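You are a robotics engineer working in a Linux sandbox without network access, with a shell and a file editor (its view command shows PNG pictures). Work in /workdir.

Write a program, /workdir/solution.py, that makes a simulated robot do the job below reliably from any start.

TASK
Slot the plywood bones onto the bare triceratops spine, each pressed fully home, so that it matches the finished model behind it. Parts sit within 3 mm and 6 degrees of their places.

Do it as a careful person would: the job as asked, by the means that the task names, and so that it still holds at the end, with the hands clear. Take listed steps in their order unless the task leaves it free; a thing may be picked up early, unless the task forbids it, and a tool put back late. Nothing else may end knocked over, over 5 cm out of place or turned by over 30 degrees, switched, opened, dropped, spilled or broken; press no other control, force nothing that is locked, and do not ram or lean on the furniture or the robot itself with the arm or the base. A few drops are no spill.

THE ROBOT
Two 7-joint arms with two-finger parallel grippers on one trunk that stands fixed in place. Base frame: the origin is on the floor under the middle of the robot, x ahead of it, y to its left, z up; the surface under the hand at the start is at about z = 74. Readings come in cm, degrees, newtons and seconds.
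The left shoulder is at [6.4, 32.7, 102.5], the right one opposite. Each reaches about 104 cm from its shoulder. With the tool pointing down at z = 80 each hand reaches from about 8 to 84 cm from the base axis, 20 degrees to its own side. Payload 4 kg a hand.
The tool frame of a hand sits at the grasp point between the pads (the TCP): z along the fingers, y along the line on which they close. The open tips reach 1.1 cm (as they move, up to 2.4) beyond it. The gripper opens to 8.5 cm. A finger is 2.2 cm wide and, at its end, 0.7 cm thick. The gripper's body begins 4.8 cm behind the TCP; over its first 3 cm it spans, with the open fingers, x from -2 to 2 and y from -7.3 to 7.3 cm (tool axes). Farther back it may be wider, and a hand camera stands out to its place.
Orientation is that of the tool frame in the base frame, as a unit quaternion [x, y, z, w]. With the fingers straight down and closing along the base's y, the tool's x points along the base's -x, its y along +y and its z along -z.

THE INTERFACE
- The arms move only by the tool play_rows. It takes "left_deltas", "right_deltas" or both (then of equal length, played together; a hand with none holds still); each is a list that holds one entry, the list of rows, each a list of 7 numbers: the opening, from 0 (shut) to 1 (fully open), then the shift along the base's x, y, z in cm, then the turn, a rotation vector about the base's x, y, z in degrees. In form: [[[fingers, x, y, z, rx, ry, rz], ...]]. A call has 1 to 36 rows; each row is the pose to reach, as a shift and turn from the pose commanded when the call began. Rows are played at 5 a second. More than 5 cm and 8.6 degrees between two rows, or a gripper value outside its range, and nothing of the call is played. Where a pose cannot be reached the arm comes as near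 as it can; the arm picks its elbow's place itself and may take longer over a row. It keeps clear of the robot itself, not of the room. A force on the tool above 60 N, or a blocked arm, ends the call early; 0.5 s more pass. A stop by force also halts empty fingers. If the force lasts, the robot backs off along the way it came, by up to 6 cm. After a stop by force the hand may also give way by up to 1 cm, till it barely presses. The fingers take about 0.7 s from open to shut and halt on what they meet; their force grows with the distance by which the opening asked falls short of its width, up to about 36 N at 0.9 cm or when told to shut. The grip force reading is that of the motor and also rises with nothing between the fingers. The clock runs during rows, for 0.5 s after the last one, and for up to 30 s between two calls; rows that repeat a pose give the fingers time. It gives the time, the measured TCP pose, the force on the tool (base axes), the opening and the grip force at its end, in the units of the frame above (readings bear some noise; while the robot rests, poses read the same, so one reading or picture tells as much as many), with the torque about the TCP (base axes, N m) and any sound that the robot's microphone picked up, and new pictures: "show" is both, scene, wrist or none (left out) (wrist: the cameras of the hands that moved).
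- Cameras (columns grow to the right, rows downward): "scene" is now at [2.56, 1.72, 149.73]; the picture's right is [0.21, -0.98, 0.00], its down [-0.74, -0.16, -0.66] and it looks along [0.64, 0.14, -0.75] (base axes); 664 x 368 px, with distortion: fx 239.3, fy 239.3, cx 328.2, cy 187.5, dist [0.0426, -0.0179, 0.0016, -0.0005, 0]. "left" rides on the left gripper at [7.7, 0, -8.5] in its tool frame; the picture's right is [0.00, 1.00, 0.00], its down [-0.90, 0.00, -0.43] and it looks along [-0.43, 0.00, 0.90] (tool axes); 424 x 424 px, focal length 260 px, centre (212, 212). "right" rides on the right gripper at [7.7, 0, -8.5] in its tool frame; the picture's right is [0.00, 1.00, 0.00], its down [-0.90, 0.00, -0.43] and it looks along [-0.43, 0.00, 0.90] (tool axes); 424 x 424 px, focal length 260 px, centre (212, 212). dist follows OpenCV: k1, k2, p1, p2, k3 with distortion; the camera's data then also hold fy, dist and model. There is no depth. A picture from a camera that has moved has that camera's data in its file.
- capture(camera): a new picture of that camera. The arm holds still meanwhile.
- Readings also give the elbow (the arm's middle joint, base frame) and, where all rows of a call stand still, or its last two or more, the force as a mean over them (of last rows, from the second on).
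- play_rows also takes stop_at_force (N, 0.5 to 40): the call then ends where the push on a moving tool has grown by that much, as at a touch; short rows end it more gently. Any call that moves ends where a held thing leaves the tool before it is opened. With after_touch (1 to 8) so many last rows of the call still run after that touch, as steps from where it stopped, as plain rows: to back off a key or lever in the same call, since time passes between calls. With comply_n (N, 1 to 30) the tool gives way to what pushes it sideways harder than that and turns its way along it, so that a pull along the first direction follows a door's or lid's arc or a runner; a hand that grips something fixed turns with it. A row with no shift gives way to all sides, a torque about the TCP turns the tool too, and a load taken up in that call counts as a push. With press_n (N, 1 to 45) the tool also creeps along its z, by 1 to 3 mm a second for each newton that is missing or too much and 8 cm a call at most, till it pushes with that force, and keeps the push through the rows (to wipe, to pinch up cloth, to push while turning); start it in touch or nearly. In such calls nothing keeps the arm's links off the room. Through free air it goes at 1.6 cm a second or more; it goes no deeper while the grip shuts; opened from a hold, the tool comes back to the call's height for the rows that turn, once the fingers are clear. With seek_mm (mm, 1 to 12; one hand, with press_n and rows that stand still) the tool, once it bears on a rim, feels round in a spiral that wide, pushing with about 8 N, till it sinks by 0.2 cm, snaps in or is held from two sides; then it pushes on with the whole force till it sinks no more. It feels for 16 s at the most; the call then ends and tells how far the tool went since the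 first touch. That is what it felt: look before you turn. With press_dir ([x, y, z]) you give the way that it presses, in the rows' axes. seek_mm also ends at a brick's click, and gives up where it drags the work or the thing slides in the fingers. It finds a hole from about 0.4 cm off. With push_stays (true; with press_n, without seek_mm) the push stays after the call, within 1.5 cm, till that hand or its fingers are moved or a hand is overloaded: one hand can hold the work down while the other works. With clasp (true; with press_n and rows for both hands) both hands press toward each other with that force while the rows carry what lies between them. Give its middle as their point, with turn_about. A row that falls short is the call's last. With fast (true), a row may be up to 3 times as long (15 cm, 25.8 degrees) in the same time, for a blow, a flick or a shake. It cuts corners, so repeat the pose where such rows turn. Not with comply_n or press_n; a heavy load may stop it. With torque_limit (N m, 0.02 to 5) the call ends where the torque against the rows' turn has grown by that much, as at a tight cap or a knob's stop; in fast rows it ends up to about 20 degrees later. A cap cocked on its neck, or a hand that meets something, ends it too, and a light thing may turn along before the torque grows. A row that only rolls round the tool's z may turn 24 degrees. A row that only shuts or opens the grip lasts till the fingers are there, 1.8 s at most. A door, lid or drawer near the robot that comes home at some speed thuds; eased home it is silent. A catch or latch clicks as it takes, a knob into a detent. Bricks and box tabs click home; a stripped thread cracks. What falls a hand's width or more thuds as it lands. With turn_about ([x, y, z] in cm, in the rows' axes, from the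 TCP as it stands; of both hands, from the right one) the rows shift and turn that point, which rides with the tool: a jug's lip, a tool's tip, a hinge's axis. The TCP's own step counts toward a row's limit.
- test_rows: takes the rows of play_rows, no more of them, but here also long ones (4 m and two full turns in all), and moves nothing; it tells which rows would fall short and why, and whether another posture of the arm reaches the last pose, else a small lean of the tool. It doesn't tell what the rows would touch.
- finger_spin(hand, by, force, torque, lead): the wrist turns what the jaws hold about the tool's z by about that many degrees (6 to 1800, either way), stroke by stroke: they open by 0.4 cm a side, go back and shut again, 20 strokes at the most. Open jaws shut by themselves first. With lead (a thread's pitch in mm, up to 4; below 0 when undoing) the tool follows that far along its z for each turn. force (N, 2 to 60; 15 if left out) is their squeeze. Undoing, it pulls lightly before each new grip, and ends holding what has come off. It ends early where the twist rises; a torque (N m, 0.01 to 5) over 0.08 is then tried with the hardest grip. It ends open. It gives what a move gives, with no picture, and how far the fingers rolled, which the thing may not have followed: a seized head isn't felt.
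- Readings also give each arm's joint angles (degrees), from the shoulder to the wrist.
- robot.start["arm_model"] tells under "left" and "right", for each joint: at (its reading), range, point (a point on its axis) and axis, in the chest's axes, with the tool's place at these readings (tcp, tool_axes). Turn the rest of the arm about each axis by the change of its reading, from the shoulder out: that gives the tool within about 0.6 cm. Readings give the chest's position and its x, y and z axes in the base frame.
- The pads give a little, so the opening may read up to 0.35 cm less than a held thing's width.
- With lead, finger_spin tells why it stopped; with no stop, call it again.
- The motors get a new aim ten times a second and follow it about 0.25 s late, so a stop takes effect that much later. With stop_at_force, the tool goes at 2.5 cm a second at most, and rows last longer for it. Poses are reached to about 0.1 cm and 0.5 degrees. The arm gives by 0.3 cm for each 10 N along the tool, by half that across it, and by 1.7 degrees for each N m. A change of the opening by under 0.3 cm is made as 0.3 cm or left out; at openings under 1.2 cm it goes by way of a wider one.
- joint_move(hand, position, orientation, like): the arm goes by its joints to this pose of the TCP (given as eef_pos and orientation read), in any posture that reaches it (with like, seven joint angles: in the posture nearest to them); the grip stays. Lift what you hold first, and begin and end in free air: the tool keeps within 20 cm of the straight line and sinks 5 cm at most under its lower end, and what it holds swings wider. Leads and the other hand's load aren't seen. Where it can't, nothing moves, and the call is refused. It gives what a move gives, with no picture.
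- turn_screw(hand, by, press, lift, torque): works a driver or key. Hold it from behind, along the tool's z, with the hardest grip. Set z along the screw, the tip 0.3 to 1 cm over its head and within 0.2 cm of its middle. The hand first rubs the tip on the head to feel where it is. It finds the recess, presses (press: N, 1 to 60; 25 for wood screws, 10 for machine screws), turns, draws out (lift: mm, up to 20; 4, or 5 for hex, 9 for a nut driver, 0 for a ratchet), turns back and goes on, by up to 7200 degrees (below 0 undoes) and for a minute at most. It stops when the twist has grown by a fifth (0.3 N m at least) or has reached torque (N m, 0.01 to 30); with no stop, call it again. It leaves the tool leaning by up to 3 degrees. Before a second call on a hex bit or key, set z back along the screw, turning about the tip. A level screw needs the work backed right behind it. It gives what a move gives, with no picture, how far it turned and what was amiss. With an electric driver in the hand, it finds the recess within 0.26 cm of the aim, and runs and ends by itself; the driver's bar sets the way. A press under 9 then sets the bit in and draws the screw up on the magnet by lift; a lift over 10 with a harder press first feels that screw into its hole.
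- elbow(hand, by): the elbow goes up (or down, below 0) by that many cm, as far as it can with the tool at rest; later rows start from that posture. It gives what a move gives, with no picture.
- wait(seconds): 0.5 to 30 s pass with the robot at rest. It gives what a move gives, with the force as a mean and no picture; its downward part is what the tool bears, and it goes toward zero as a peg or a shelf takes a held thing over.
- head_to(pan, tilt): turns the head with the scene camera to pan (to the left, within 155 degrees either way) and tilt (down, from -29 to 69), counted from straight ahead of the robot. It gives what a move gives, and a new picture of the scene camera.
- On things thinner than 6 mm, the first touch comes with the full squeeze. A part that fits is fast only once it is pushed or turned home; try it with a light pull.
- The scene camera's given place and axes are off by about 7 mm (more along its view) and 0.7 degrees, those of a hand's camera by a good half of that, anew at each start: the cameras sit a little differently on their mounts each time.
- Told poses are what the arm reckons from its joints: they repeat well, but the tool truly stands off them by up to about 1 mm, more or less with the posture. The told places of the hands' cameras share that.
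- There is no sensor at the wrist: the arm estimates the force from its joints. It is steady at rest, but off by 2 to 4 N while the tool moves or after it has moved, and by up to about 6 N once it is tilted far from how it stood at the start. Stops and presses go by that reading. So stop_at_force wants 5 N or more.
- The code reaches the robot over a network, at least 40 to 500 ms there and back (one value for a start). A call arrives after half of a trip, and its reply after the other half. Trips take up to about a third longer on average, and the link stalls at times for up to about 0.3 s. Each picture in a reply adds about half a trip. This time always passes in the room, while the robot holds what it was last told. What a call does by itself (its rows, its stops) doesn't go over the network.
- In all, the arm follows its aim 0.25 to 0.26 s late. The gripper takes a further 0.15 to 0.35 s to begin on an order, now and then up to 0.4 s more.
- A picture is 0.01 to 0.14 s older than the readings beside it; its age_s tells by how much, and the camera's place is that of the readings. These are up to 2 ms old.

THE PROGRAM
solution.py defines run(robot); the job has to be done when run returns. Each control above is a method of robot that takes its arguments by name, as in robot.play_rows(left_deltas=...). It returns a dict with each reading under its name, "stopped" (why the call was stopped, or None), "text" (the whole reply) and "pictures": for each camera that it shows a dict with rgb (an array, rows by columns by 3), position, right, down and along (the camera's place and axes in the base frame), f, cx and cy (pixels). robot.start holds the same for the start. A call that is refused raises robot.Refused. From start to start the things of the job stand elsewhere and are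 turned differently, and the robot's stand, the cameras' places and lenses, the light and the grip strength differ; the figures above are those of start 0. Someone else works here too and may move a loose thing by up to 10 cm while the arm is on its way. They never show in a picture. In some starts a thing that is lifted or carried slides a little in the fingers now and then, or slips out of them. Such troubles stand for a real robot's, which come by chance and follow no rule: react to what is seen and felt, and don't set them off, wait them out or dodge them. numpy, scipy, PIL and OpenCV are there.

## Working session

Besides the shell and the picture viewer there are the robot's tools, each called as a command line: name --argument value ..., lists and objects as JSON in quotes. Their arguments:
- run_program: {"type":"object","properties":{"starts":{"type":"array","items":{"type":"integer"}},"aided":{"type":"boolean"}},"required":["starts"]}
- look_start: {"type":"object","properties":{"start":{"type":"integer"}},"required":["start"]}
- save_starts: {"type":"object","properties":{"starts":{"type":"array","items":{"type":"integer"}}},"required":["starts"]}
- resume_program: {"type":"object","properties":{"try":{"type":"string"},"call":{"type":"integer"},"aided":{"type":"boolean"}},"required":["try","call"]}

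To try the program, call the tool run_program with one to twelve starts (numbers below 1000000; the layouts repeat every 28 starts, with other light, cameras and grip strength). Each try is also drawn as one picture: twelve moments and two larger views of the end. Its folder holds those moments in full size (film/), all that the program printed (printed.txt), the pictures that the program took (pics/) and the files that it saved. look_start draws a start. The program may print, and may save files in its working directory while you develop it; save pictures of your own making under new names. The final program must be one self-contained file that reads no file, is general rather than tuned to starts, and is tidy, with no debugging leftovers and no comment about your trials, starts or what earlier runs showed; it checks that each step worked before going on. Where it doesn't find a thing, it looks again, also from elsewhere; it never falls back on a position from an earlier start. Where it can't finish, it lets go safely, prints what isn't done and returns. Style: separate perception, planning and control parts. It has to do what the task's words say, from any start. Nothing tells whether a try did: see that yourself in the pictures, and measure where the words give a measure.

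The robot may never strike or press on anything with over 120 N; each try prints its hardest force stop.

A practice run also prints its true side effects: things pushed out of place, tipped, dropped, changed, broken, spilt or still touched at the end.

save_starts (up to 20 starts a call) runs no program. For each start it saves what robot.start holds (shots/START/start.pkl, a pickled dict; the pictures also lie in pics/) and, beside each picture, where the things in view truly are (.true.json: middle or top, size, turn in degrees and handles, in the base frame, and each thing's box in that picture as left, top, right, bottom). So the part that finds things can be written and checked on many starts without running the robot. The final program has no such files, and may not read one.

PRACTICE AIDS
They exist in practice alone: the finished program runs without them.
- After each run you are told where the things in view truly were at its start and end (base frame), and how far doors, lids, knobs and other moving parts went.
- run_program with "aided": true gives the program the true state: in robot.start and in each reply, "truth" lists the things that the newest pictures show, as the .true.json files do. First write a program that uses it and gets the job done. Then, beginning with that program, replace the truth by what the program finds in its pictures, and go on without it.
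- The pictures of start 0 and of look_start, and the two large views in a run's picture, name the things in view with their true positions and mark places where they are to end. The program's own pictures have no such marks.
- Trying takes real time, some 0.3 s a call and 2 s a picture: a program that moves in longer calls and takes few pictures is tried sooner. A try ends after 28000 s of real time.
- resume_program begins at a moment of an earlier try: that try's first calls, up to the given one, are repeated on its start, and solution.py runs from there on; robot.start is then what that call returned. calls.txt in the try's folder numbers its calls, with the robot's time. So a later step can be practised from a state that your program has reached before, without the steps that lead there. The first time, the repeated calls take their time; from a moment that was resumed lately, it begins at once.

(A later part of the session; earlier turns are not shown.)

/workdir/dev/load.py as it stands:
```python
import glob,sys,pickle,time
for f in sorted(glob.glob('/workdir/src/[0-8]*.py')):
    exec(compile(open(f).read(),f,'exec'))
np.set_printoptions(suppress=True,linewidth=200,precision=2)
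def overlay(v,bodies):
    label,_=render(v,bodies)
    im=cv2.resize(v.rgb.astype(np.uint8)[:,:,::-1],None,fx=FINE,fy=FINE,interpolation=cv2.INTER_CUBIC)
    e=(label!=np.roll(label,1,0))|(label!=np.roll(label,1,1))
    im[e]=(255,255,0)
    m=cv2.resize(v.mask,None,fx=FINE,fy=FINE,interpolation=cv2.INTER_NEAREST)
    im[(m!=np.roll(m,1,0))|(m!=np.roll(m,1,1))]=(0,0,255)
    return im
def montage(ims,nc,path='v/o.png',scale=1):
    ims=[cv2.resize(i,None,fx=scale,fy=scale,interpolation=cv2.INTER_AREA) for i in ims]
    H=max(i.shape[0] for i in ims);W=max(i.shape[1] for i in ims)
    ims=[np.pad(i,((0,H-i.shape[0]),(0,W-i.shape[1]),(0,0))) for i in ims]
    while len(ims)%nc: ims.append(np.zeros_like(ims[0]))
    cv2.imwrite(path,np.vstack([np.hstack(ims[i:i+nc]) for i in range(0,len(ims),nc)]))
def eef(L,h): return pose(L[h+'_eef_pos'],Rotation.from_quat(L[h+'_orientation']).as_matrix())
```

```bash
cd /workdir && cat src/60_job.py
```

```text
# ======================================================================================
# The job
# ======================================================================================

CUBE = np.array(list(itertools.product((-1, 1), repeat=3)))
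ATTEMPTS = 9
LIKELY, PLAUSIBLE = 0.45, 0.25


class Step:
    """A seat, the piece that is to fill it, and the tool poses that have been tried on that while it lay loose."""

    def __init__(self, kind, seat):
        self.kind, self.seat = kind, seat
        self.piece, self.failed = None, []
        self.snapped = self.done = False


class Job:
    def __init__(self, robot):
        self.rig, self.world = Rig(robot), World()
        self.arms = [Arm(self.rig, hand) for hand in HANDS]
        self.steps = []

    def partner(self, arm):
        return self.arms[1 - self.arms.index(arm)]

    # ---- getting about

    def travel(self, arm, goal):
        """Takes a hand over everything to a pose, or to the ceiling over it.

        The other hand, if empty, first makes way where it would be met or hemmed in.
        """
        other = self.partner(arm)
        legs = route(self.world, arm, arm.aim, goal)
        if not other.width:
            retreat = route(self.world, other, other.aim, other.model.park)
            if min(arm_gap(arm.model, legs, other.model.spheres(other.aim)),
                   arm_gap(other.model, retreat, arm.model.spheres(raised(self.world, arm, goal)))) < ARM_CLEARANCE:
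                other.follow(retreat)
        if not arm.follow(legs, 3.0 if arm.width else 4.5):
            raise Trouble(f"the {arm.hand} arm did not get to its goal")
        arm.raise_elbow()

    def park(self, arm):
        self.travel(arm, arm.model.park)
        if arm.twisted:
            arm.unwind()

    def straighten(self, arm):
        """Parks an arm in the posture that the plans count on, whatever its posture is now."""
        rise = arm.model.park[2, 3] - arm.aim[2, 3]
        if rise > 1:
            arm.follow(arm.line(shifted(arm.aim, UP * rise)))
        if not arm.unwind():
            self.travel(arm, arm.model.park)
            arm.unwind()

    def untwist(self):
        for arm in self.arms:
            if arm.twisted:
                self.straighten(arm)

    def withdraw(self, arm):
        """Rises straight, and then on to the ceiling."""
        clear = shifted(arm.aim, UP * LOW_HOVER)
        arm.follow(arm.line(clear) + route(self.world, arm, clear, clear), 2.0)

    def get_clear(self, arm):
        """Feels a hand's way up to the ceiling, backing off from what it meets."""
        for attempt in range(4):
            if arm.feel(route(self.world, arm, arm.aim, arm.aim)):
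                return
            arm.feel(arm.line(arm.aim @ pose((0, 0, -3))), 2 * TOUCH)

    # ---- looking

    def look(self, arm):
        view, other = View(arm.picture(), arm.mount), self.partner(arm)
        own = arm.shape
        view.hide(transform(arm.link.pose, own.corners[:own.seen_by_own_camera]), 4 if arm.calibrated else 14)
        view.hide(transform(other.link.pose, other.shape.corners), 3)
        centres, radii = other.model.spheres(other.link.pose)
        view.hide(centres[:13, None] + 0.8 * radii[:13, None, None] * CUBE, 0)
        return view

    def look_at(self, arm, target, preference, distances):
        """A view of a point from a viewpoint of that kind, or None."""
        arm.gap = FULL_GAP
        tool = vantage(self.world, arm, target, distances, preference)
        if tool is None:
            return None
        self.travel(arm, tool)
        return self.look(arm)

    def overview(self):
        """Finds the boards that are not known, with the head camera."""
        for pan, tilt, least in ((0, 50, 0.1), (15, 42, 0.1), (-15, 42, 0.1), (0, 46, -0.2)):
            picture = self.rig.call("head_to", pan=pan, tilt=tilt)["pictures"]["scene"]
            survey(self.world, View(picture, Link()), least)
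            if all(board.found for board in self.world.boards):
                return
        raise Trouble("not found: " + ", ".join(board.name for board in self.world.boards if not board.found))

    def visit(self, arm, board, preference, distances=(30, 35, 40)):
        """Looks at a board and measures it. Returns the view, or None."""
        target = board.link.pose[:3, 3] + UP * (3 if board in self.world.holders else 7)
        view = self.look_at(arm, target, preference, distances)
        return view if view and locate(self.world, board, view, ARM_PLAY if arm.calibrated else MOUNT_PLAY) else None

    def find(self, arm, board):
        """Looks for a board from several sides, and then over the whole table."""
        board.not_at, may_be_upset = [], board in self.world.holders and board.measured
        for attempt in range(5):
            if attempt:
                for each in self.arms:
                    self.park(each)
                board.found = False
                board.not_at.append(board.link.pose)
                self.overview()
            for upset, roll in [(False, -60), (False, 60)] + [(True, 60), (True, -60)] * may_be_upset:
                board.upset = upset
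                if self.visit(arm, board, from_above(arm.model, roll), (34, 40)):
                    return
        raise Trouble(f"the {board.name} is not to be seen")

    def prepare(self, arm):
        """Measures how a hand's camera sits on its mount."""
        spine = self.world.spine
        for attempt in range(3):
            holder = min(self.world.holders, key=lambda board: np.linalg.norm(board.link.pose[:3, 3] - arm.model.shoulder))
            sightings = []
            for board, roll in ((holder, -70), (holder, 70), (spine, 20), (spine, None)):
                preference = facing(spine.link.pose[:3, 1], 40) if roll is None else from_above(arm.model, roll)
                view = self.visit(arm, board, preference)
                if view:
                    sightings.append((view, board))
                elif roll is not None:
                    self.find(arm, board)
            if len(sightings) >= 3 and calibrate(self.world, arm.mount, sightings):
                arm.calibrated = True
                return
        raise Trouble(f"the {arm.hand} camera's pictures do not agree")

    def read_model(self):
        """The order of the ribs on the finished model, from tail to head."""
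        model, totals = self.world.model, {}
        for arm, elevation in itertools.product(self.arms[::-1], (24, 36)):
            view = self.visit(arm, model, facing(model.link.pose[:3, 1], elevation), (30, 36, 42, 50))
            if view:
                for ribs, evidence in rib_evidence(self.world, view).items():
                    totals[ribs] = totals.get(ribs, 0) + evidence
                best, second = sorted(totals, key=totals.get)[:-3:-1]
                self.world.dress_model(best)
                if totals[best] - totals[second] > 12:
                    return best
        if not totals:
            model.found = False
            model.not_at.append(model.link.pose)
            raise Trouble("the finished model is not to be seen")
        return best

    # ---- taking a piece from its holder

    def sight(self, arm, board, tool):
        """Looks at a board from over a pose of the tool. Tells whether it still stands where it was."""
        was, arm.gap = board.link.pose, FULL_GAP
        self.travel(arm, shifted(tool, UP * 12))
        if not locate(self.world, board, self.look(arm), ARM_PLAY):
            self.find(arm, board)
        distance, angle = separation(was, board.link.pose)
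        return distance < 1 and angle < 4

    def pinch(self, arm, tool):
        """Comes down from above and shuts the fingers there. Tells whether they hold plywood."""
        arm.open(PICK_GAP)
        if arm.feel(descent(self.world, arm, tool)) and arm.grasp():
            return True
        arm.open(PICK_GAP)
        self.withdraw(arm)
        return False

    def slide(self, board, goal, arm, handle):
        """Slides a board along the table, by something that stands on it."""
        move = inverse(board.origin) @ goal
        if self.sight(arm, board, board.link.pose @ handle) and self.pinch(arm, board.link.pose @ handle):
            origin = board.slid_from = board.origin
            arm.feel(arm.line(shifted(origin @ move @ handle, UP * 0.1)), 25)
            arm.relax()
            arm.open(PICK_GAP)
            board.link.pose = arm.tool @ inverse(handle)
            self.withdraw(arm)
            self.sight(arm, board, arm.aim @ pose((0, 0, 9)))
            board.slid_from = origin

    def make_room(self):
        """Slides boards a little nearer where the steps ahead are out of easy reach."""
        for attempt in range(3):
            slide = plan_slide(self.world, self.arms, [(step.kind, step.seat) for step in self.steps if not step.piece])
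            if slide is None:
                return
            self.slide(*slide)

    def take(self, step):
        """Lifts a piece for a step just clear of its holder."""
        self.untwist()
        for attempt in range(4):
            plan = plan_step(self.world, self.arms, step.kind, step.seat)
            if plan is None or plan.cost > 2 * AWKWARD:
                self.make_room()
                plan = plan_step(self.world, self.arms, step.kind, step.seat)
            if plan is None:
                step.piece = stock(self.world, step.kind)[0]
                return step.piece.pass_to(self.world.table)
            arm, piece = plan.arm, plan.piece
            if self.sight(arm, piece.carrier, piece.pose @ plan.grasp):
                break
        else:
            raise Trouble("its holder does not stay in one place")
        step.piece = piece
        if not self.pinch(arm, piece.pose @ plan.grasp):
            piece.pass_to(self.world.nowhere)
            raise Trouble("the fingers did not find it in its holder")
        piece.put(arm, inverse(plan.grasp))
        piece.seat = plan.seat
        arm.follow(arm.line(shifted(arm.aim, UP * (HOLDER_DEPTH + 0.4))), 0.8)

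    # ---- getting back a piece that is loose

    def observe(self, piece, target, preference, distances):
        """A list with a clue to a lost piece, if either hand can get such a view of the target."""
        for arm in sorted(self.arms, key=lambda arm: np.linalg.norm(target - arm.model.shoulder)):
            self.park(self.partner(arm))
            view = self.look_at(arm, target, preference, distances)
            if view:
                for board in [*self.world.holders, self.world.spine]:
                    if np.linalg.norm((board.link.pose[:3, 3] - target)[:2]) < 22 and view.shows(board.link.pose[:3, 3]):
                        locate(self.world, board, view, ARM_PLAY)
                view.slack.pose = np.eye(4)
                return [Clue(self.world, view, piece)]
        return []

    def examine(self, step, clues, place, lost_at):
        """Adds views of a place from more and more sides. Tells whether they show the lost piece."""
        piece, heading = step.piece, bearing(place)
        usual = [self.world.spine.link.pose @ step.seat, piece.first_place.pose]
        for sides in ((-55, 55), (0, 140), (-140, None)):
            for side in sides:
                preference = (facing(unit(piece.pose[:3, 1] * (1, 1, 0)), 40) if side is None
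                              else along(turn(UP * (heading + side)) @ turn((0, 55, 0))[:, 0]))
                clues += self.observe(piece, place, preference, (27, 31, 36))
            rating = locate_stray(self.world, piece, clues, lost_at, usual)
            if rating > LIKELY and sum(clue.view.shows(piece.middle) for clue in clues) > 2:
                return True
            if rating > PLAUSIBLE:
                place = piece.middle
            elif sides[0] == 0:
                break
        return rating > FAIR

    def search(self, step):
        """Looks for a lost piece under where it was last, and then all over the table."""
        piece, was = step.piece, step.piece.pose
        lost_at, clues, examined = np.r_[piece.middle[:2], TABLE_HEIGHT + 3], [], []
        spots = lattice((38, -45, TABLE_HEIGHT), (90, 45, TABLE_HEIGHT), 30).reshape(-1, 3)
        boards = [board.link.pose[:3, 3] + 2 * UP for board in [*self.world.holders, self.world.spine]]
        for spot in [lost_at] + sorted(spots, key=lambda spot: np.linalg.norm(spot - lost_at)):
            clues += self.observe(piece, spot, along(-UP), (42, 36))
            places = itertools.chain(likely_places(self.world, clues, lost_at) if clues else [], [lost_at], boards)
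            fresh = (place for place in places if all(np.linalg.norm((place - old)[:2]) > 7 for old in examined))
            place = next(fresh, None)
            if place is not None:
                examined.append(place)
                if self.examine(step, clues, place, lost_at):
                    return piece.pass_to(self.world.table)
        piece.link.pose = was
        raise Stuck("it is lost")

    def poise(self, plan):
        """Brings the shut fingers to just over a piece. Tells whether they got there."""
        arm, over = plan.arm, shifted(plan.tool, UP)
        self.travel(arm, shifted(over, plan.entry))
        arm.open(0)
        return arm.feel(descent(self.world, arm, shifted(over, plan.entry))) and arm.feel(arm.line(over))

    def draw_out(self, step):
        """Slides a loose piece into the open under a fingertip."""
        piece = step.piece
        plan = plan_drag(self.world, self.arms, piece, step.failed)
        if plan is None:
            raise Stuck("it lies where the fingers cannot get at it")
        arm = plan.arm
        step.failed.append(inverse(piece.pose) @ plan.tool)
        self.park(self.partner(arm))
        piece.pass_to(self.world.nowhere)
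        if self.poise(plan):
            arm.feel(arm.line(shifted(plan.tool, -0.4 * UP)), 0.75 * TOUCH)
            pressed = shifted(arm.tool, -0.45 * UP)
            arm.feel(arm.line(pressed, shifted(pressed, plan.leave)), 2.5 * TOUCH)
            piece.link.pose = shifted(piece.link.pose, (arm.tool - pressed)[:3, 3] * (1, 1, 0))
            arm.feel(arm.line(shifted(arm.tool, UP), shifted(arm.tool, UP + plan.entry)), 2 * TOUCH)

    def pick_up(self, step):
        """Takes hold of a loose piece, and lifts it clear unless it stands in its slot."""
        piece, step.snapped = step.piece, False
        plan = plan_pickup(self.world, self.arms, piece, step.seat, step.failed)
        if plan is None:
            if not any(seating_grasps(self.world, arm, piece, step.seat) for arm in self.arms):
                raise Stuck("no hand can get at its seat")
            self.draw_out(step)
            raise Trouble("it lay where it could not be gripped")
        arm, outside, slot = plan.arm, shifted(plan.tool, plan.entry), in_slot(self.world, piece, step.seat)
        step.failed.append(plan.grasp.tool)
        self.park(self.partner(arm))
        self.travel(arm, outside)
        arm.open(plan.grasp.gap)
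        if arm.feel(descent(self.world, arm, outside)) and arm.feel(arm.line(plan.tool)) and arm.grasp(plan.grasp.width):
            piece.put(arm, inverse(plan.grasp.tool))
            piece.seat, freed = slot, shifted(plan.tool, plan.leave)
            if self.can_seat(piece) or arm.feel(arm.line(freed) + route(self.world, arm, freed, freed), 1.5 * TOUCH):
                step.failed.pop()
                return
            arm.feel(arm.line(*[freed] * bool(arm.aim[2, 3] > freed[2, 3]), plan.tool), 2 * TOUCH)
        piece.pass_to(self.world.nowhere)
        arm.open(plan.grasp.gap)
        if arm.aim[2, 3] < outside[2, 3]:
            arm.feel(arm.line(outside), 2 * TOUCH)
        raise Trouble("it could not be picked up")

    def set_down(self, piece):
        """Lays a held piece on the table."""
        arm = piece.carrier
        tool = free_place(self.world, arm, piece)
        self.travel(arm, tool)
        arm.feel(descent(self.world, arm, tool))
        arm.open(min(arm.width + 4, FULL_GAP))
        piece.pass_to(self.world.nowhere)
        self.get_clear(arm)

    # ---- changing the grasp

    def can_seat(self, piece):
        return (piece.seat is not None
                and seat_cost(self.world, piece.carrier, piece, held_grasp(piece), piece.seat) < np.inf)

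    def hand_over(self, piece, grasp, frame):
        """Brings a held piece to a pose, where the other hand takes it with that grasp."""
        giver, taker = piece.carrier, self.partner(piece.carrier)
        self.park(taker)
        self.travel(giver, frame @ inverse(piece.link.pose))
        taker.open(grasp.gap)
        views = [self.look(giver)]
        for tool in stand_offs(taker, piece, grasp):
            self.travel(taker, tool)
            views.append(self.look(taker))
        if not gauge_held(self.world, piece, views, held_grasp(piece).width == PLY):
            self.park(taker)
            self.set_down(piece)
            raise Trouble("it is not to be seen how it lies in the hand")
        held, tool = held_grasp(piece), piece.pose @ grasp.tool
        if not hands_fit(held, grasp, 0.25) or taker.model.strain(tool) == np.inf:
            return
        leaver = taker
        if (taker.follow(taker.line(tool @ pose((0, 0, -5.5))), 2.0) and taker.feel(taker.line(tool))
                and taker.grasp(grasp.width)):
            leaver, piece.seat = giver, None
            piece.put(taker, inverse(grasp.tool))
        leaver.open((held if leaver is giver else grasp).gap)
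        leaver.follow(leaver.line(leaver.aim @ pose((0, 0, -6)), leaver.aim @ pose((0, 0, -STAND_OFF))), 1.5)
        self.park(leaver)
        if leaver is taker:
            raise Trouble("the other hand could not take it over")

    def regrasp(self, step):
        """Passes a piece from hand to hand until it is held in a way that suits its seat."""
        piece = step.piece
        relay = Relay(self.world, self.arms, piece, step.seat)
        for attempt in range(5):
            cost, grasp, frame = relay.plan(piece.carrier, held_grasp(piece))
            if grasp is None:
                break
            self.hand_over(piece, grasp, frame)
        cost, piece.seat = best_seat(self.world, piece.carrier, piece, held_grasp(piece), step.seat)
        if cost == np.inf:
            self.set_down(piece)
            raise Trouble("it cannot be seated the way it is held")

    # ---- putting it on the spine

    def carrier_of(self, kind):
        """The mounted bone that a leg of that kind hangs on, or None."""
        return next((step.piece for step in self.steps if step.done and step.kind == CARRIERS[kind][0]), None)

    def home(self, piece):
        """The tool's pose when the piece that it holds is home."""
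        seat = piece.seat
        if piece.kind in CARRIERS:
            bone = self.carrier_of(piece.kind)
            seat = bone.link.pose @ inverse(bone.seat) @ seat
        return self.world.spine.link.pose @ seat @ inverse(piece.link.pose)

    def watch(self, arm, piece):
        """Brings the other hand to where it sees the held piece over its place."""
        other, home = self.partner(arm), self.home(piece)
        seated = home @ piece.link.pose
        target = transform(seated, slot_end(piece.kind)) + UP * 2.5
        obstacles = [arm.model.spheres(tool) for tool in (arm.aim, home)]
        other.gap = FULL_GAP
        for attempt in range(2):
            for preference, distances in ((facing(seated[:3, 1], 28), (26, 31, 36)), (anywhere, (30, 38, 46))):
                tool = vantage(self.world, other, target, distances, preference, obstacles)
                if tool is not None:
                    return self.travel(other, tool)
            self.park(other)
        raise Trouble("there is no view of its place")

    def measure(self, arm, piece):
        """Measures the held piece and the spine."""
        other = self.partner(arm)
        views = self.look(arm), self.look(other)
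        if piece.kind == "frill" and in_slot(self.world, piece, piece.seat) is None:
            gauge_spin(self.world, piece, *views)
        rating = gauge(self.world, piece, *views)
        if rating < SURE and any(locate(self.world, self.world.spine, view, ARM_PLAY) for view in views[::-1]):
            rating = gauge(self.world, piece, *views)
        elif not rating:
            self.park(arm)
            self.find(other, self.world.spine)
        if not rating:
            raise Trouble("it and its place are not both to be seen")

    def hover(self, arm, piece):
        """Lowers a held piece to just over its slot."""
        aside = np.zeros(3)
        if piece.kind in CARRIERS:
            aside = -0.6 * np.sign(SLOT_ENDS[piece.kind][0]) * self.world.spine.link.pose[:3, 0]
        for attempt in range(4):
            was = self.home(piece)
            self.travel(arm, shifted(was, aside))
            self.watch(arm, piece)
            self.measure(arm, piece)
            if not self.can_seat(piece):
                raise Trouble("the grasp does not suit its seat")
            if np.all(np.array(separation(was, self.home(piece))) < (2, 20)):
                break
        if not arm.feel(descent(self.world, arm, shifted(self.home(piece), aside + UP * LOW_HOVER))):
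            raise Trouble("it met something on its way down")

    def press(self, step, arm, home):
        """Presses a piece down and notes whether it snaps. Tells whether it went into its slot."""
        self.rig.snapped = False
        try:
            return arm.press(home)
        finally:
            step.snapped = step.snapped or self.rig.snapped

    def insert(self, step):
        """Feeds a piece from over its slot into it and presses it home. One that will not go in is laid down."""
        piece, arm = step.piece, step.piece.carrier
        for attempt in range(4):
            for look in range(3):
                was = self.home(piece)
                self.measure(arm, piece)
                change = separation(was, self.home(piece))[0]
                if change < 0.35:
                    break
                if change > 2:
                    raise Trouble("it is no longer over its slot")
                arm.feel(arm.line(shifted(self.home(piece), UP * LOW_HOVER)))
            home = self.home(piece)
            if self.press(step, arm, home) or step.snapped:
                return
            arm.follow(arm.line(shifted(arm.tool, UP * (home[2, 3] + LOW_HOVER - arm.tool[2, 3]))), 0.8)
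        self.set_down(piece)
        raise Trouble("it does not go into its slot")

    def sits_home(self, arm, piece, tolerance):
        """Takes a hand away from a piece. Tells whether the other hand's camera shows that in its seat."""
        other = self.partner(arm)
        self.withdraw(arm)
        seen = gauge_seated(self.world, piece, self.look(other))
        if not seen:
            self.park(arm)
            view = self.look_at(other, piece.middle, facing(piece.pose[:3, 1], 38), (26, 31, 36))
            seen = view and gauge_seated(self.world, piece, view)
        return seen and np.all(np.array(separation(piece.link.pose, piece.seat)) < tolerance)

    def release(self, step):
        """Lets go of a piece in its slot, presses on its top unless it has snapped, and checks that it is home."""
        piece, arm = step.piece, step.piece.carrier
        arm.open(RELEASE_GAP)
        piece.put(self.world.spine, piece.seat)
        if not step.snapped and self.sits_home(arm, piece, (0.6, 7)):
            plan = plan_push(self.world, arm, piece)
            if plan and self.poise(plan):
                self.press(step, arm, plan.tool)
        if not step.snapped:
            raise Trouble("it has not snapped home")
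        if not self.sits_home(arm, piece, (0.2, 4)):
            raise Trouble("it is not seen to be home")

    # ---- the whole

    def advance(self, step):
        """Carries a step on from wherever its piece is."""
        if step.piece is None:
            self.take(step)
        piece = step.piece
        if piece.carrier in (self.world.nowhere, self.world.spine):
            piece.pass_to(self.world.nowhere)
            self.search(step)
        if piece.carrier is self.world.table:
            piece.seat = in_slot(self.world, piece, step.seat)
            if step.snapped and piece.seat is not None:
                step.done = True
                return piece.put(self.world.spine, piece.seat)
            self.pick_up(step)
        if not self.can_seat(piece):
            self.regrasp(step)
        if in_slot(self.world, piece, step.seat) is None:
            self.hover(piece.carrier, piece)
        else:
            self.watch(piece.carrier, piece)
        self.insert(step)
        self.release(step)
        step.done = True

    def recover(self):
        """After trouble: notes what the hands no longer hold, and gets them clear of things."""
        for arm in self.arms:
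            arm.aim = arm.link.pose = arm.tool
            if not (arm.holding and self.world.on(arm)):
                for piece in self.world.on(arm):
                    piece.pass_to(self.world.nowhere)
                if arm.gap == 0:
                    arm.open(max(arm.width, PLY) + PICK_GAP - PLY)
        for arm in self.arms:
            self.get_clear(arm)
        self.untwist()

    def persist(self, name, action, attempts):
        """Tries an action again and again. Tells whether it worked."""
        for attempt in range(attempts):
            try:
                if attempt:
                    self.recover()
                action()
                return True
            except Exception as trouble:
                print(f"{name}: {trouble}")
                if isinstance(trouble, Stuck):
                    break
        return False

    def get_ready(self):
        for arm in self.arms:
            self.straighten(arm)
        self.overview()
        for arm in self.arms:
            if not arm.calibrated:
                self.prepare(arm)
        self.steps = [Step(kind, seat) for kind, seat in seats(self.read_model())]
        self.make_room()

    def empty_hands(self):
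        self.recover()
        for arm in self.arms:
            for piece in self.world.on(arm):
                self.set_down(piece)
        for arm in self.arms:
            self.straighten(arm)

    def is_due(self, step, last_round):
        """A leg waits for the bone that it hangs on, and the frill for the forelegs, whose way it bars."""
        if step.done or step.kind in CARRIERS and not self.carrier_of(step.kind):
            return False
        return step.kind != "frill" or last_round or all(leg.done for leg in self.steps if leg.kind == "foreleg")

    def run(self):
        if not self.persist("getting ready", self.get_ready, 4):
            print("Not done: no piece has been put on the spine.")
        for last_round, step in itertools.product((False, False, True), self.steps):
            action = functools.partial(self.advance, step)
            if self.is_due(step, last_round) and not self.persist(step.kind, action, ATTEMPTS):
                self.persist("letting go", self.empty_hands, 3)
        self.persist("parking", lambda: [self.park(arm) for arm in self.arms], 3)
        for step in self.steps:
            if not step.done:
                print(f"Not done: a {step.kind} is not on the spine.")


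def run(robot):
    Job(robot).run()
```

```bash
cd /workdir && cat dev/replay.py dev/build.py dev/debug.py dev/d4.py
```

```text
"""python3 dev/replay.py RUN [pictures-from-call [to-call]]: runs the present source on a recorded try."""
import sys,pickle,glob,os
exec(open('/workdir/dev/load.py').read())
exec(compile(open('/workdir/dev/debug.py').read(),'debug','exec'))
for f in os.environ.get('ADD','').split(): exec(compile(open(f).read(),f,'exec'))
class Done(BaseException): pass
class Fake:
    class Refused(Exception): pass
        s.start,s.log=pickle.load(open(path+'/log.pkl','rb')); s.i=0
    def __getattr__(s,name):
        def f(**k):
            if s.i>=len(s.log) or s.i>=STOP: raise Done()
            n,kk,r=s.log[s.i]; s.i+=1
            if n!=name or set(k)!=set(kk): print('DIVERGED at',s.i,n,name,set(k),set(kk)); raise Done()
            if isinstance(r,str): raise s.Refused(r)
            return r
        return f
path=glob.glob(f'/workdir/runs/{sys.argv[1]}*')[0]
FROM=int(sys.argv[2]) if len(sys.argv)>2 else 10**9; STOP=int(sys.argv[3]) if len(sys.argv)>3 else 10**9
IMS=[]
def hook(scenes,ratings):
    if _STATE['n']>=FROM:
        for v,b in scenes:
            im=overlay(v,b); cv2.putText(im,f"#{_STATE['n']} {max(ratings):.2f}",(10,50),0,1.6,(0,0,255),3); IMS.append(im)
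_STATE['hook']=hook; _STATE['replay']=True; _STATE['folder']='/workdir/cases/'+path.split('/')[-1]; os.makedirs(_STATE['folder'],exist_ok=True)
if __name__=='__main__':
    try: run(Fake(path))
    except Done: pass
    if IMS: montage(IMS[:12],2 if len(IMS)<5 else 3,scale=.7 if len(IMS)<5 else .5)
import glob,sys
parts=[open(f).read().strip('\n') for f in sorted(glob.glob('/workdir/src/*.py'))]
s='\n\n\n'.join(parts)+'\n'
if 'final' not in sys.argv:
    s+=open('/workdir/dev/debug.py').read()
    for f in sys.argv[1:]: s+='\n'+open(f).read()
open('/workdir/solution.py','w').write(s)
compile(s,'solution.py','exec'); print(len(s.split('\n')),'lines')


# ---------------------------------------------------------------- development logging
import pickle as _pickle, time as _time, traceback as _tb
np.set_printoptions(suppress=True, linewidth=220, precision=2)
_LOG = []
_STATE = {"depth": 0, "truth": {}, "n": 0, "job": None}


def _say(*a):
    line = "  " * _STATE["depth"] + " ".join(str(x) for x in a)
    if _STATE.get("replay"):
        print(line, flush=True)
    else:
        with open("trace.txt", "a") as f:
            f.write(line + "\n")


def _name(x):
    for k in ("hand", "kind", "name"):
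        if isinstance(getattr(x, k, None), str):
            return getattr(x, k)
    if isinstance(x, np.ndarray) and x.shape == (4, 4):
        return str(x[:3, 3].round(1))
    return x if isinstance(x, (str, int, float, bool, type(None))) else ""


def _wrap(owner, name, after=None):
    get = owner.__getitem__ if isinstance(owner, dict) else lambda n: getattr(owner, n)
    try:
        f = get(name)
    except (KeyError, AttributeError):
        return

    def g(*a, **k):
        _say(">", name, *[_name(x) for x in a])
        _STATE["depth"] += 1
        t = _time.process_time()
        try:
            r = f(*a, **k)
            if after:
                after(r, *a)
            if isinstance(r, (bool, np.bool_)) or _time.process_time() - t > 3:
                _say("=", _name(r), f"cpu {_time.process_time() - t:.1f}")
            return r
        except Trouble as e:
            _say("TROUBLE", e)
            raise
        except Exception:
            _say("CRASH", _tb.format_exc()[-900:])
            raise
        finally:
            _STATE["depth"] -= 1
    if isinstance(owner, dict):
        owner[name] = g
    else:
        setattr(owner, name, g)


_call = Rig.call


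def _logged_call(self, name, **k):
    try:
        r = _call(self, name, **k)
    except Trouble as e:
        _LOG.append((name, k, "refused " + str(e)))
        _say("REFUSED", name, e)
        raise
    _LOG.append((name, k, r))
    _STATE["n"] += 1
    for t in r.get("truth") or []:
        _STATE["truth"].setdefault(t["name"], []).append(t)
    _STATE["now"] = r.get("truth") or _STATE.get("now")
    heard = [l for l in r["text"].split("\n") if "heard" in l]
    if name in ("play_rows", "joint_move", "wait", "elbow"):
        hands = [h for h in HANDS if h + "_deltas" in k or k.get("hand") == h]
        for h in hands:
            n = len(k.get(h + "_deltas", [[]])[0])
            _say(f"#{_STATE['n']} t{r['t']:.0f} {h[0]} {n}r" + name * (n == 0), np.array(r[h + "_eef_pos"]), "F", np.array(r[h + "_contact_force"]), "gap", r[h + "_finger_gap"],
                 np.round(r[h + "_joint angles"]).astype(int).tolist(), "STOP " + str(r["stopped"]) if r["stopped"] else "", *heard)
    else:
        _say(f"#{_STATE['n']} {name}", k if name != "test_rows" else r["text"], *heard)
    return r


Rig.call = _logged_call
_best_fit = best_fit


def best_fit(scenes, freedom, guesses, rate, *more):
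    ratings = []

    def rated(found):
        ratings.append(rate(found))
        return ratings[-1]
    r = _best_fit(scenes, freedom, guesses, rated, *more)
    _say("fit", np.round(ratings, 2), "slack", *[deviation(np.eye(4), v.slack.pose) for v, _ in scenes if v.slack in freedom])
    _STATE["scenes"] = scenes
    if _STATE.get("hook"):
        _STATE["hook"](scenes, ratings)
    return r


def _board(b):
    p = b.link.pose
    c = transform(p, (-0.575, 0, 0)) if b.name in ("spine", "finished model") else p[:3, 3]
    true = [t for t in _STATE.get("now") or [] if t["name"].endswith(b.name)]
    extra = ("ERR", c[:2] - true[0]["centre"][:2], round(wrapped(bearing(p[:, 0]) - true[0]["yaw"]), 1)) if true else ()
    _say(b.name, c, round(bearing(p[:, 0]), 1), *extra)


def _after_gauge(r, world, piece, own, other):
    _board(world.spine)
    job = _STATE["job"]
    _say("grip", deviation(_STATE["grip"], piece.link.pose), "mounted", *[deviation(b.seat, b.link.pose)[3:].round(1) for b in world.on(world.spine)[:2]])
    _say("piece off seat", deviation(job.home(piece) @ piece.link.pose @ pose(slot_end(piece.kind)), piece.pose @ pose(slot_end(piece.kind))))


def _after_pick(r, job, step):
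    piece = step.piece
    if piece.carrier in job.arms:
        grasp = inverse(piece.link.pose)
        _STATE["grip"] = piece.link.pose.copy()
        _say("holds", piece.kind, piece.carrier.hand, "tilt", round(np.degrees(np.arccos(-grasp[2, 2]))), "tool in piece", grasp[:3, 3], "pad", round(pad_area(piece.plate, grasp), 1))


def _true(piece):
    true = [t for t in _STATE.get("now") or [] if t["name"].endswith(piece.kind)]
    if not true:
        return "no truth"
    t = min(true, key=lambda t: np.linalg.norm(piece.middle - t["centre"]))
    return f"ERR {piece.middle - t['centre']} tilt {np.degrees(np.arccos(piece.pose[2, 2])):.0f}/{t.get('tilt')}"


def _grasp(g):
    return f"{'face' if g.width == PLY else 'edge'} w{g.width:.1f} wk{g.weakness:.1f} at {g.tool[:3, 3]} fwd {g.tool[:3, 2]}"


def _after_held(r, world, piece, views, by_faces):
    _say("in hand", deviation(_STATE["grip"], piece.link.pose), _true(piece))
    _STATE["grip"] = piece.link.pose.copy()


_G = globals()
_view_init, _locate_stray, _plan_pickup, _CASES = View.__init__, locate_stray, plan_pickup, []


def _keeping_init(self, picture, mount):
    _view_init(self, picture, mount)
    self._picture, self._truth = picture, _STATE.get("now")


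def _case(what, w, piece, **more):
    true = {}
    _CASES.append(dict(what=what, n=_STATE["n"], boards={b.name: b.link.pose.copy() for b in w.boards}, table=w.table_top, index=w.pieces.index(piece),
                       pieces=[(p.kind, getattr(p.carrier, "name", None) or p.carrier.hand, p.link.pose.copy(), p.seat) for p in w.pieces], **more))
    _pickle.dump(_CASES, open(_STATE.get("folder", ".") + "/cases.pkl", "wb"))


def locate_stray(world, piece, clues, lost_at, usual):
    r = _locate_stray(world, piece, clues, lost_at, usual)
    _case("stray", world, piece, lost_at=lost_at, usual=usual, rating=r,
          views=[dict(picture=c.view._picture, mount=c.view.chain[1].pose, mask=c.view.mask, truth=c.view._truth) for c in clues])
    return r


def plan_pickup(world, arms, piece, seat, failed):
    _case("pickup", world, piece, seat=seat, failed=list(failed))
    return _plan_pickup(world, arms, piece, seat, failed)


View.__init__ = _keeping_init
_wrap(_G, "locate", lambda r, w, b, *a: _board(b))
_wrap(_G, "survey", lambda r, w, *v: [_board(b) for b in w.boards])
_wrap(_G, "calibrate", lambda r, w, m, s: (_say("mount", deviation(np.eye(4), m.pose)), [_board(b) for b in {b for _, b in s}]))
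_wrap(_G, "rib_evidence", lambda r, *a: _say({"".join(x[0] for x in k): round(v) for k, v in r.items()}))
_wrap(_G, "gauge", _after_gauge)
_wrap(_G, "gauge_spin")
_wrap(_G, "gauge_seated", lambda r, w, p, v: _say("seated", deviation(p.seat, p.link.pose)))
_wrap(Job, "take", _after_pick)
_wrap(Job, "pick_up", _after_pick)
_wrap(Job, "hand_over", lambda r, job, piece, *a: _STATE.update(grip=piece.link.pose.copy()))
_wrap(_G, "gauge_held", _after_held)
_wrap(_G, "locate_stray", lambda r, w, p, *a: _say(f"stray {r:.2f}", p.middle, "normal", p.pose[:3, 1], _true(p)))
_wrap(_G, "plan_pickup", lambda r, *a: r and _say(r.arm.hand, f"cost {r.cost:.1f}", _grasp(r.grasp), "dir", r.tool[:3, 2], "in", r.entry, "out", r.leave))
_relay_plan = Relay.plan


def _logged_plan(self, arm, held, *a, **k):
    r = _relay_plan(self, arm, held, *a, **k)
    if not a:
        _say(f"relay {r[0]:.1f}", r[1] and _grasp(r[1]), *[(r[2] @ g.tool)[:3, 2] for g in (held, r[1]) if r[1]])
    return r


Relay.plan = _logged_plan
for _n in [n for n in vars(Job) if not n.startswith("_") and n not in ("take", "pick_up", "hand_over", "measure", "run", "partner", "home", "look", "travel",
                                                                    "park", "can_seat", "carrier_of", "look_at", "persist", "press")]:
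    _wrap(Job, _n)
_wrap(Arm, "press")
for _n in ("plan_drag", "plan_push"):
    _wrap(_G, _n, lambda r, *a: _say(*((r.arm.hand, f"cost {r.cost:.1f}", "tip", transform(r.tool, UP * 2.44), "dir", r.tool[:3, 2], "in", r.entry, "by", r.leave) if r else ["none"])))
_wrap(_G, "plan_slide", lambda r, *a: r and _say(r[0].name, r[1][:3, 3] - r[0].link.pose[:3, 3], deviation(r[0].link.pose, r[1])[5], r[2].hand, r[3][:3, 3]))


def print(*a, _print=print, **k):
    if not _STATE.get("replay"):
        _say("PRINT", *a)
    _print(*a, **k)


def run(robot):
    job = _STATE["job"] = Job(robot)
    _STATE["now"] = robot.start.get("truth")
    try:
        job.run()
    except Exception:
        _say(_tb.format_exc()); print(_tb.format_exc()[-300:])
    finally:
        print("done", sum(s.done for s in job.steps), "CPU", round(_time.process_time()), "calls", _STATE["n"], "t", job.rig.reading["t"])
        if not _STATE.get("replay"):
            _pickle.dump((robot.start, _LOG), open("log.pkl", "wb"))
# practice only: falsifies the believed places, which is the same as if someone had moved the boards
_d4 = {"blind": 0}
_sight4, _hover4, _measure4, _take4 = Job.sight, Job.hover, Job.measure, Job.take


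def _rng4(job):
    if "rng" not in _d4:
        _d4["rng"] = np.random.default_rng(int(job.rig.reading["t"] * 1000))
    return _d4["rng"]


def _falsify(job, board):
    rng, was = _rng4(job), board.link.pose
    for _ in range(50):
        new = shifted(was, rng.uniform(3, 10) * turn(UP * rng.uniform(0, 360))[:, 0]) @ pose(yaw=rng.normal(0, 4))
        board.link.pose = new
        others = cKDTree(cloud([b for o in job.world.boards if o is not board for b in o.fixed[:2]] + [job.world.plinth])[:, :2])
        if others.query(cloud(board.fixed[:2])[:, :2])[0].min() > 2 and new[0, 3] < max(was[0, 3] + 1, 64):
            _say("DROP moved", board.name, (new - was)[:2, 3])
            return True
    board.link.pose = was
    return False


def _sight(self, arm, board, tool):
    r = _sight4(self, arm, board, tool)
    if r and _d4.pop("armed", False):
        _falsify(self, board)
    return r


def _take(self, step):
    luck = _rng4(self).random()
    _d4["armed"], _d4["spine"] = luck < 0.15, 0.15 < luck < 0.33
    return _take4(self, step)


def _hover(self, arm, piece):
    if _d4.pop("spine", False) and _falsify(self, self.world.spine):
        _d4["blind"] = int(_rng4(self).integers(0, 3))
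        _say("DROP blind", _d4["blind"])
    return _hover4(self, arm, piece)


def _measure(self, arm, piece):
    if _d4["blind"]:
        _d4["blind"] -= 1
        return
    return _measure4(self, arm, piece)


Job.sight, Job.hover, Job.measure, Job.take = _sight, _hover, _measure, _take
```

```bash
cd /workdir && grep -c "PRINT.*not both" runs/01[5-9]*/trace.txt runs/02*/trace.txt 2>/dev/null | grep -v ":0"; grep -l "not both" runs/*/printed.txt | xargs grep -c "not both"; cat src/50_control.py; sed -n 1,140p src/40_planning.py
```

```text
runs/022_start117/trace.txt:9
9
# ======================================================================================
# Control: moving an arm, gripping and pressing
# ======================================================================================

MOST_ROWS = 36
TOUCH = 8
MOST_PUSH = 50
MOST_TWIST = 45


class Rig:
    """The robot, its latest readings, and whether a snap has been heard since that was last cleared."""

    def __init__(self, robot):
        self.robot, self.reading, self.snapped = robot, dict(robot.start), False

    def call(self, name, **arguments):
        try:
            reply = getattr(self.robot, name)(**arguments)
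        except self.robot.Refused as refusal:
            raise Trouble(f"{name} was refused: {refusal}") from refusal
        self.reading.update(reply)
        self.snapped = self.snapped or "snap" in reply["text"]
        return reply


class Arm:
    """One arm. aim is the pose that it was last told, link is where its tool is, and width is that of what it holds."""

    def __init__(self, rig, hand):
        self.rig, self.hand, self.found = rig, hand, True
        self.model = ArmModel(rig.robot.start, hand)
        self.bias, self.gap, self.width = np.zeros(3), FULL_GAP, 0.0
        self.aim = self.tool
        self.link, self.mount = Link(self.aim), Link()
        self.calibrated = False

    def read(self, name):
        return np.array(self.rig.reading[f"{self.hand}_{name}"], float)

    @property
    def tool(self):
        return pose(self.read("eef_pos") + self.bias, Rotation.from_quat(self.read("orientation")).as_matrix())

    @property
    def shape(self):
        return hand_shape(self.width or self.gap)

    @property
    def holding(self):
        return self.gap == 0 and self.read("finger_gap") > PLY / 2 and self.read("grasp_force") > 10

    @property
    def twisted(self):
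        """Whether the first and third joints have wound up against each other."""
        return abs(self.read("joint angles")[2]) > MOST_TWIST

    def check_hold(self):
        if self.width and not self.holding:
            self.aim = self.tool
            raise Trouble(f"the piece slipped out of the {self.hand} hand")
        if self.width:
            self.width = float(self.read("finger_gap"))

    def picture(self):
        """A picture from the hand's camera, whose told place also gives the tool's pose more finely."""
        picture = self.rig.call("capture", camera=self.hand)["pictures"][self.hand]
        self.check_hold()
        self.link.pose = camera_pose(picture) @ inverse(CAMERA)
        self.bias += 0.4 * (self.link.pose[:3, 3] - self.tool[:3, 3])
        step = 0.35 * deviation(self.aim, self.link.pose)
        self.aim = self.aim @ pose(step[:3], turn(step[3:]))
        return picture

    def play(self, poses, **options):
        """Plays the poses as rows. Tells whether all of them ran."""
        while poses:
            turns = [turn_vector(tool[:3, :3] @ self.aim[:3, :3].T) for tool in poses[:MOST_ROWS]]
            turns = list(itertools.takewhile(lambda vector: np.linalg.norm(vector) < 150, turns))
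            rows = [np.r_[self.gap / FULL_GAP, tool[:3, 3] - self.aim[:3, 3], vector].tolist()
                    for tool, vector in zip(poses, turns)]
            reply = self.rig.call("play_rows", **{f"{self.hand}_deltas": [rows]}, **options)
            self.link.pose = self.tool
            self.aim, poses = self.tool if reply["stopped"] else poses[len(rows) - 1], poses[len(rows):]
            self.check_hold()
            if reply["stopped"]:
                return False
        return True

    def follow(self, legs, stride=4.0, **options):
        """Follows paths one after another, pausing at the corners. Tells whether it arrived."""
        poses = []
        for leg in legs:
            poses += thinned(poses[-1] if poses else self.aim, leg, stride) + leg[-1:]
        self.play(poses + poses[-1:], **options)
        if poses and np.any(np.array(separation(self.tool, poses[-1])) > (0.4, 2.0)):
            self.aim = self.tool
            return False
        return True

    def line(self, *goals):
        """Straight paths through these poses."""
        return [line_path(self.model, start, goal, np.zeros(3)) for start, goal in zip((self.aim, *goals), goals)]

    def feel(self, legs, force=TOUCH):
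        """Follows paths slowly, stopping at a touch. Tells whether it arrived."""
        return self.follow(legs, 0.8, stop_at_force=force)

    def open(self, gap):
        self.gap, self.width = gap, 0.0
        self.play([self.aim] * 2)

    def grasp(self, width=PLY):
        """Shuts the fingers. Tells whether they hold something of about that width."""
        self.open(0)
        if self.holding and -0.25 * width - 0.1 < self.read("finger_gap") - width < 0.1 * width + 0.2:
            self.width = float(self.read("finger_gap"))
        return self.width > 0

    def unwind(self):
        """Goes by the joints to the parking pose and posture. Tells whether it could."""
        park = self.model.park
        try:
            self.rig.call("joint_move", hand=self.hand, position=park[:3, 3].tolist(), like=list(PARK_POSTURE),
                          orientation=Rotation.from_matrix(park[:3, :3]).as_quat().tolist())
        except Trouble:
            return False
        self.aim = self.link.pose = self.tool
        self.check_hold()
        return True

    def raise_elbow(self):
        """Brings the elbow back up if it has swung aside."""
        sunk = self.model.elbow(self.aim)[2] - self.read("elbow")[2]
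        if sunk > 6:
            self.rig.call("elbow", hand=self.hand, by=float(sunk - 1))
            self.link.pose = self.tool
            self.check_hold()

    def press(self, home):
        """Goes down to a pose and pushes harder and harder there, giving way sideways, until something snaps.

        Tells whether it got near that pose and came to bear there.
        """
        idle, bore = self.read("contact_force"), False
        self.follow(self.line(shifted(home, UP * (self.aim[2, 3] - home[2, 3])), home), 0.3, stop_at_force=TOUCH)
        if self.tool[2, 3] > home[2, 3] + 0.5:
            return False
        for _ in range(10):
            force = self.read("contact_force") - idle
            bore, step = bore or force[2] > TOUCH, np.r_[np.clip(0.03 * force[:2], -0.2, 0.2), -0.5]
            if (self.rig.snapped or force[2] > MOST_PUSH - 3 or self.tool[2, 3] < home[2, 3] - 0.5
                    or not self.play([shifted(self.aim, step * share) for share in (0.5, 1)])):
                break
        self.relax()
        return bore

    def relax(self):
        """Takes the push off without moving what is held."""
        self.play(self.line(self.tool)[0])
# ======================================================================================
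# Planning: postures, paths, viewpoints and grasps
# ======================================================================================

POINTING_DOWN = np.diag([1.0, -1.0, -1.0])
CEILING = TABLE_HEIGHT + 17.5
PICK_GAP, RELEASE_GAP = 2.0, 1.5
LOW_HOVER = JOINT_OVERLAP + 0.5
PARK_POSTURE = (-33, 5, 0, 100, 0, 75, 0)
ARM_CLEARANCE = 2.0
MOST_SLIDE = 4.2
AWKWARD, IMPOSSIBLE = 3.2, 30
# For each of an arm's limits, the share of the way there that is kept free for what later measurements change.
LIMIT_MARGINS = np.array([0.18, 0.06, 0.04, 0.08, 0.1, 0.03])


def tool_axes(yaw, lean=(0, 0, 0)):
    return turn(lean) @ turn(UP * yaw) @ POINTING_DOWN


def leaning_axes(angles, yaw_step):
    """(angle, axes) of the tool at all yaws, pointing down or leaning by these angles to any side."""
    leans = [np.zeros(3)] + [angle * turn(UP * side)[0] for angle in angles for side in range(0, 360, 30)]
    return [(np.linalg.norm(lean), tool_axes(yaw, lean)) for yaw in range(0, 360, yaw_step) for lean in leans]


def yaw_and_lean(tool):
    along = tool[:3, 2]
    axis = np.cross(-UP, along)
    lean = unit(axis) * np.degrees(np.arctan2(np.linalg.norm(axis), -along[2]))
    return bearing(turn(-lean) @ tool[:3, 0]), lean


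def signed_angle(a, b, axis):
    return np.degrees(np.arctan2(np.cross(a, b) @ axis, a @ b))


class ArmModel:
    """An arm with its elbow up, for judging which tool poses suit it."""

    def __init__(self, start, hand):
        model = start["arm_model"][hand]
        points = np.array(model["point"] + [model["tcp"]], float)
        self.upper, self.fore, self.hand = np.linalg.norm(np.diff(points[[1, 3, 5, 7]], axis=0), axis=1)
        self.shoulder = np.array(start["chest position"]) + (*points[0, :2], points[1, 2])
        self.reach = self.upper + self.fore - 0.6
        outward = np.copysign(PARK_POSTURE[0], self.shoulder[1])
        self.park = pose(self.shoulder + turn(UP * outward) @ (35, 0, 2.5), tool_axes(outward))

    def wrist(self, tool):
        return tool[:3, 3] - self.hand * tool[:3, 2]

    def stretch(self, tool):
        return np.linalg.norm(self.wrist(tool) - self.shoulder)

    def heading(self, point):
        return bearing(point - self.shoulder)

    def elbow(self, tool):
        line = self.wrist(tool) - self.shoulder
        span = min(np.linalg.norm(line), self.reach)
        along, line = (span ** 2 + self.upper ** 2 - self.fore ** 2) / (2 * span), unit(line)
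        return self.shoulder + along * line + np.sqrt(max(self.upper ** 2 - along ** 2, 0)) * unit(UP - line[2] * line)

    def wrist_angles(self, tool):
        """The forearm's twist, the wrist's bend and the hand's roll."""
        wrist = self.wrist(tool)
        forearm = unit(wrist - self.elbow(tool))
        hinge = unit(np.cross(forearm, tool[:3, 2]))
        return (signed_angle(unit(np.cross(UP, wrist - self.shoulder)), hinge, forearm),
                signed_angle(forearm, tool[:3, 2], hinge), signed_angle(-hinge, tool[:3, 1], tool[:3, 2]))

    def strain(self, tool):
        """0 for an easy pose, more toward the arm's limits, much more right at them, and infinite beyond."""
        stretch = self.stretch(tool)
        if not 31 < stretch <= self.reach or np.linalg.norm(self.wrist(tool)[:2]) < 29:
            return np.inf
        twist, bend, roll = np.abs(self.wrist_angles(tool))
        if twist > 100 or not 12 < bend < 112 or roll > 152:
            return np.inf
        excess = np.array([(stretch - self.reach + 4) / 4, (38 - stretch) / 7, (twist - 60) / 40, (30 - bend) / 18,
                           (bend - 100) / 12, (roll - 95) / 57])
        return float(np.sum(excess.clip(0) ** 2 + 3 * (1 + (excess - 1) / LIMIT_MARGINS).clip(0) ** 2))

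    def eased(self, tool, pivot, slack=0.0):
        """The pose, leaned about a pivot as little as brings it within reach."""
        axis = unit(np.cross(self.wrist(tool) - pivot, self.shoulder - self.wrist(tool)))
        for angle in np.arange(0, 45, 0.5):
            leaned = turned_about(tool, axis * angle, pivot)
            if self.stretch(leaned) <= self.reach - slack:
                break
        return leaned

    def spheres(self, tool):
        """The arm and hand as centres and radii."""
        elbow, wrist = self.elbow(tool), self.wrist(tool)
        hand = transform(tool, [(0, 0, -24), (0, 0, -17), (5, 0, -15), (0, 0, -9), (7.5, 0, -10), (0, 3.5, -5),
                                (0, -3.5, -5), (0, 0, 0)])
        centres = np.vstack([np.linspace(self.shoulder, elbow, 7), np.linspace(elbow, wrist, 6), hand])
        return centres, np.r_[[6.5] * 7, [5.5] * 6, 5, 5, 5, 6, 3.5, 3.5, 3.5, 4]


def sphere_gap(first, second):
    distances = np.linalg.norm(first[0][:, None] - second[0], axis=2)
    return (distances - first[1][:, None] - second[1]).min()


def cloud(bodies):
    return np.vstack([transform(body.pose, body.plate.cloud) for body in bodies] + [np.zeros((0, 3))])


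def line_path(model, start, goal, pivot):
    """Closely spaced poses from start to goal, turning the way that the wrist can.

    pivot is a point of the tool; the tool leans about it where the arm would not reach.
    """
    (yaw, lean), (last_yaw, last_lean) = yaw_and_lean(start), yaw_and_lean(goal)
    first, last = transform(start, pivot), transform(goal, pivot)
    slack = min(model.reach - max(model.stretch(start), model.stretch(goal)), 1.0)
    spacing, options = np.clip(np.linalg.norm(last - first) / 12, 0.25, 0.74), []
    for swing in wrapped(last_yaw - yaw) * np.ones(2) - (0, np.copysign(360, wrapped(last_yaw - yaw))):
        turning = np.hypot(swing, np.linalg.norm(last_lean - lean))
        count = int(max(np.linalg.norm(last - first) / spacing, turning / 1.8)) + 1
        path = []
        for share in np.arange(1, count + 1) / count:
            point = first + share * (last - first)
            axes = tool_axes(yaw + share * swing, lean + share * (last_lean - lean))
            path.append(model.eased(pose(point - axes @ pivot, axes), point, min(slack, 1.0) - 0.01))
        rolls = np.unwrap([model.wrist_angles(tool)[2] for tool in [start] + path[::-5][::-1]], period=360)
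        options.append((np.abs(rolls).max(), path))
        if options[0][0] < 165:
            break
    return min(options, key=by_first)[1]


def thinned(start, path, stride):
    """As few of the poses as leave no step longer than the stride or wider than a row allows."""
    kept = [start]
    for tool, following in zip(path, path[1:] + [None]):
        if following is None or np.any(np.array(separation(kept[-1], following)) > (stride, 7.5)):
```

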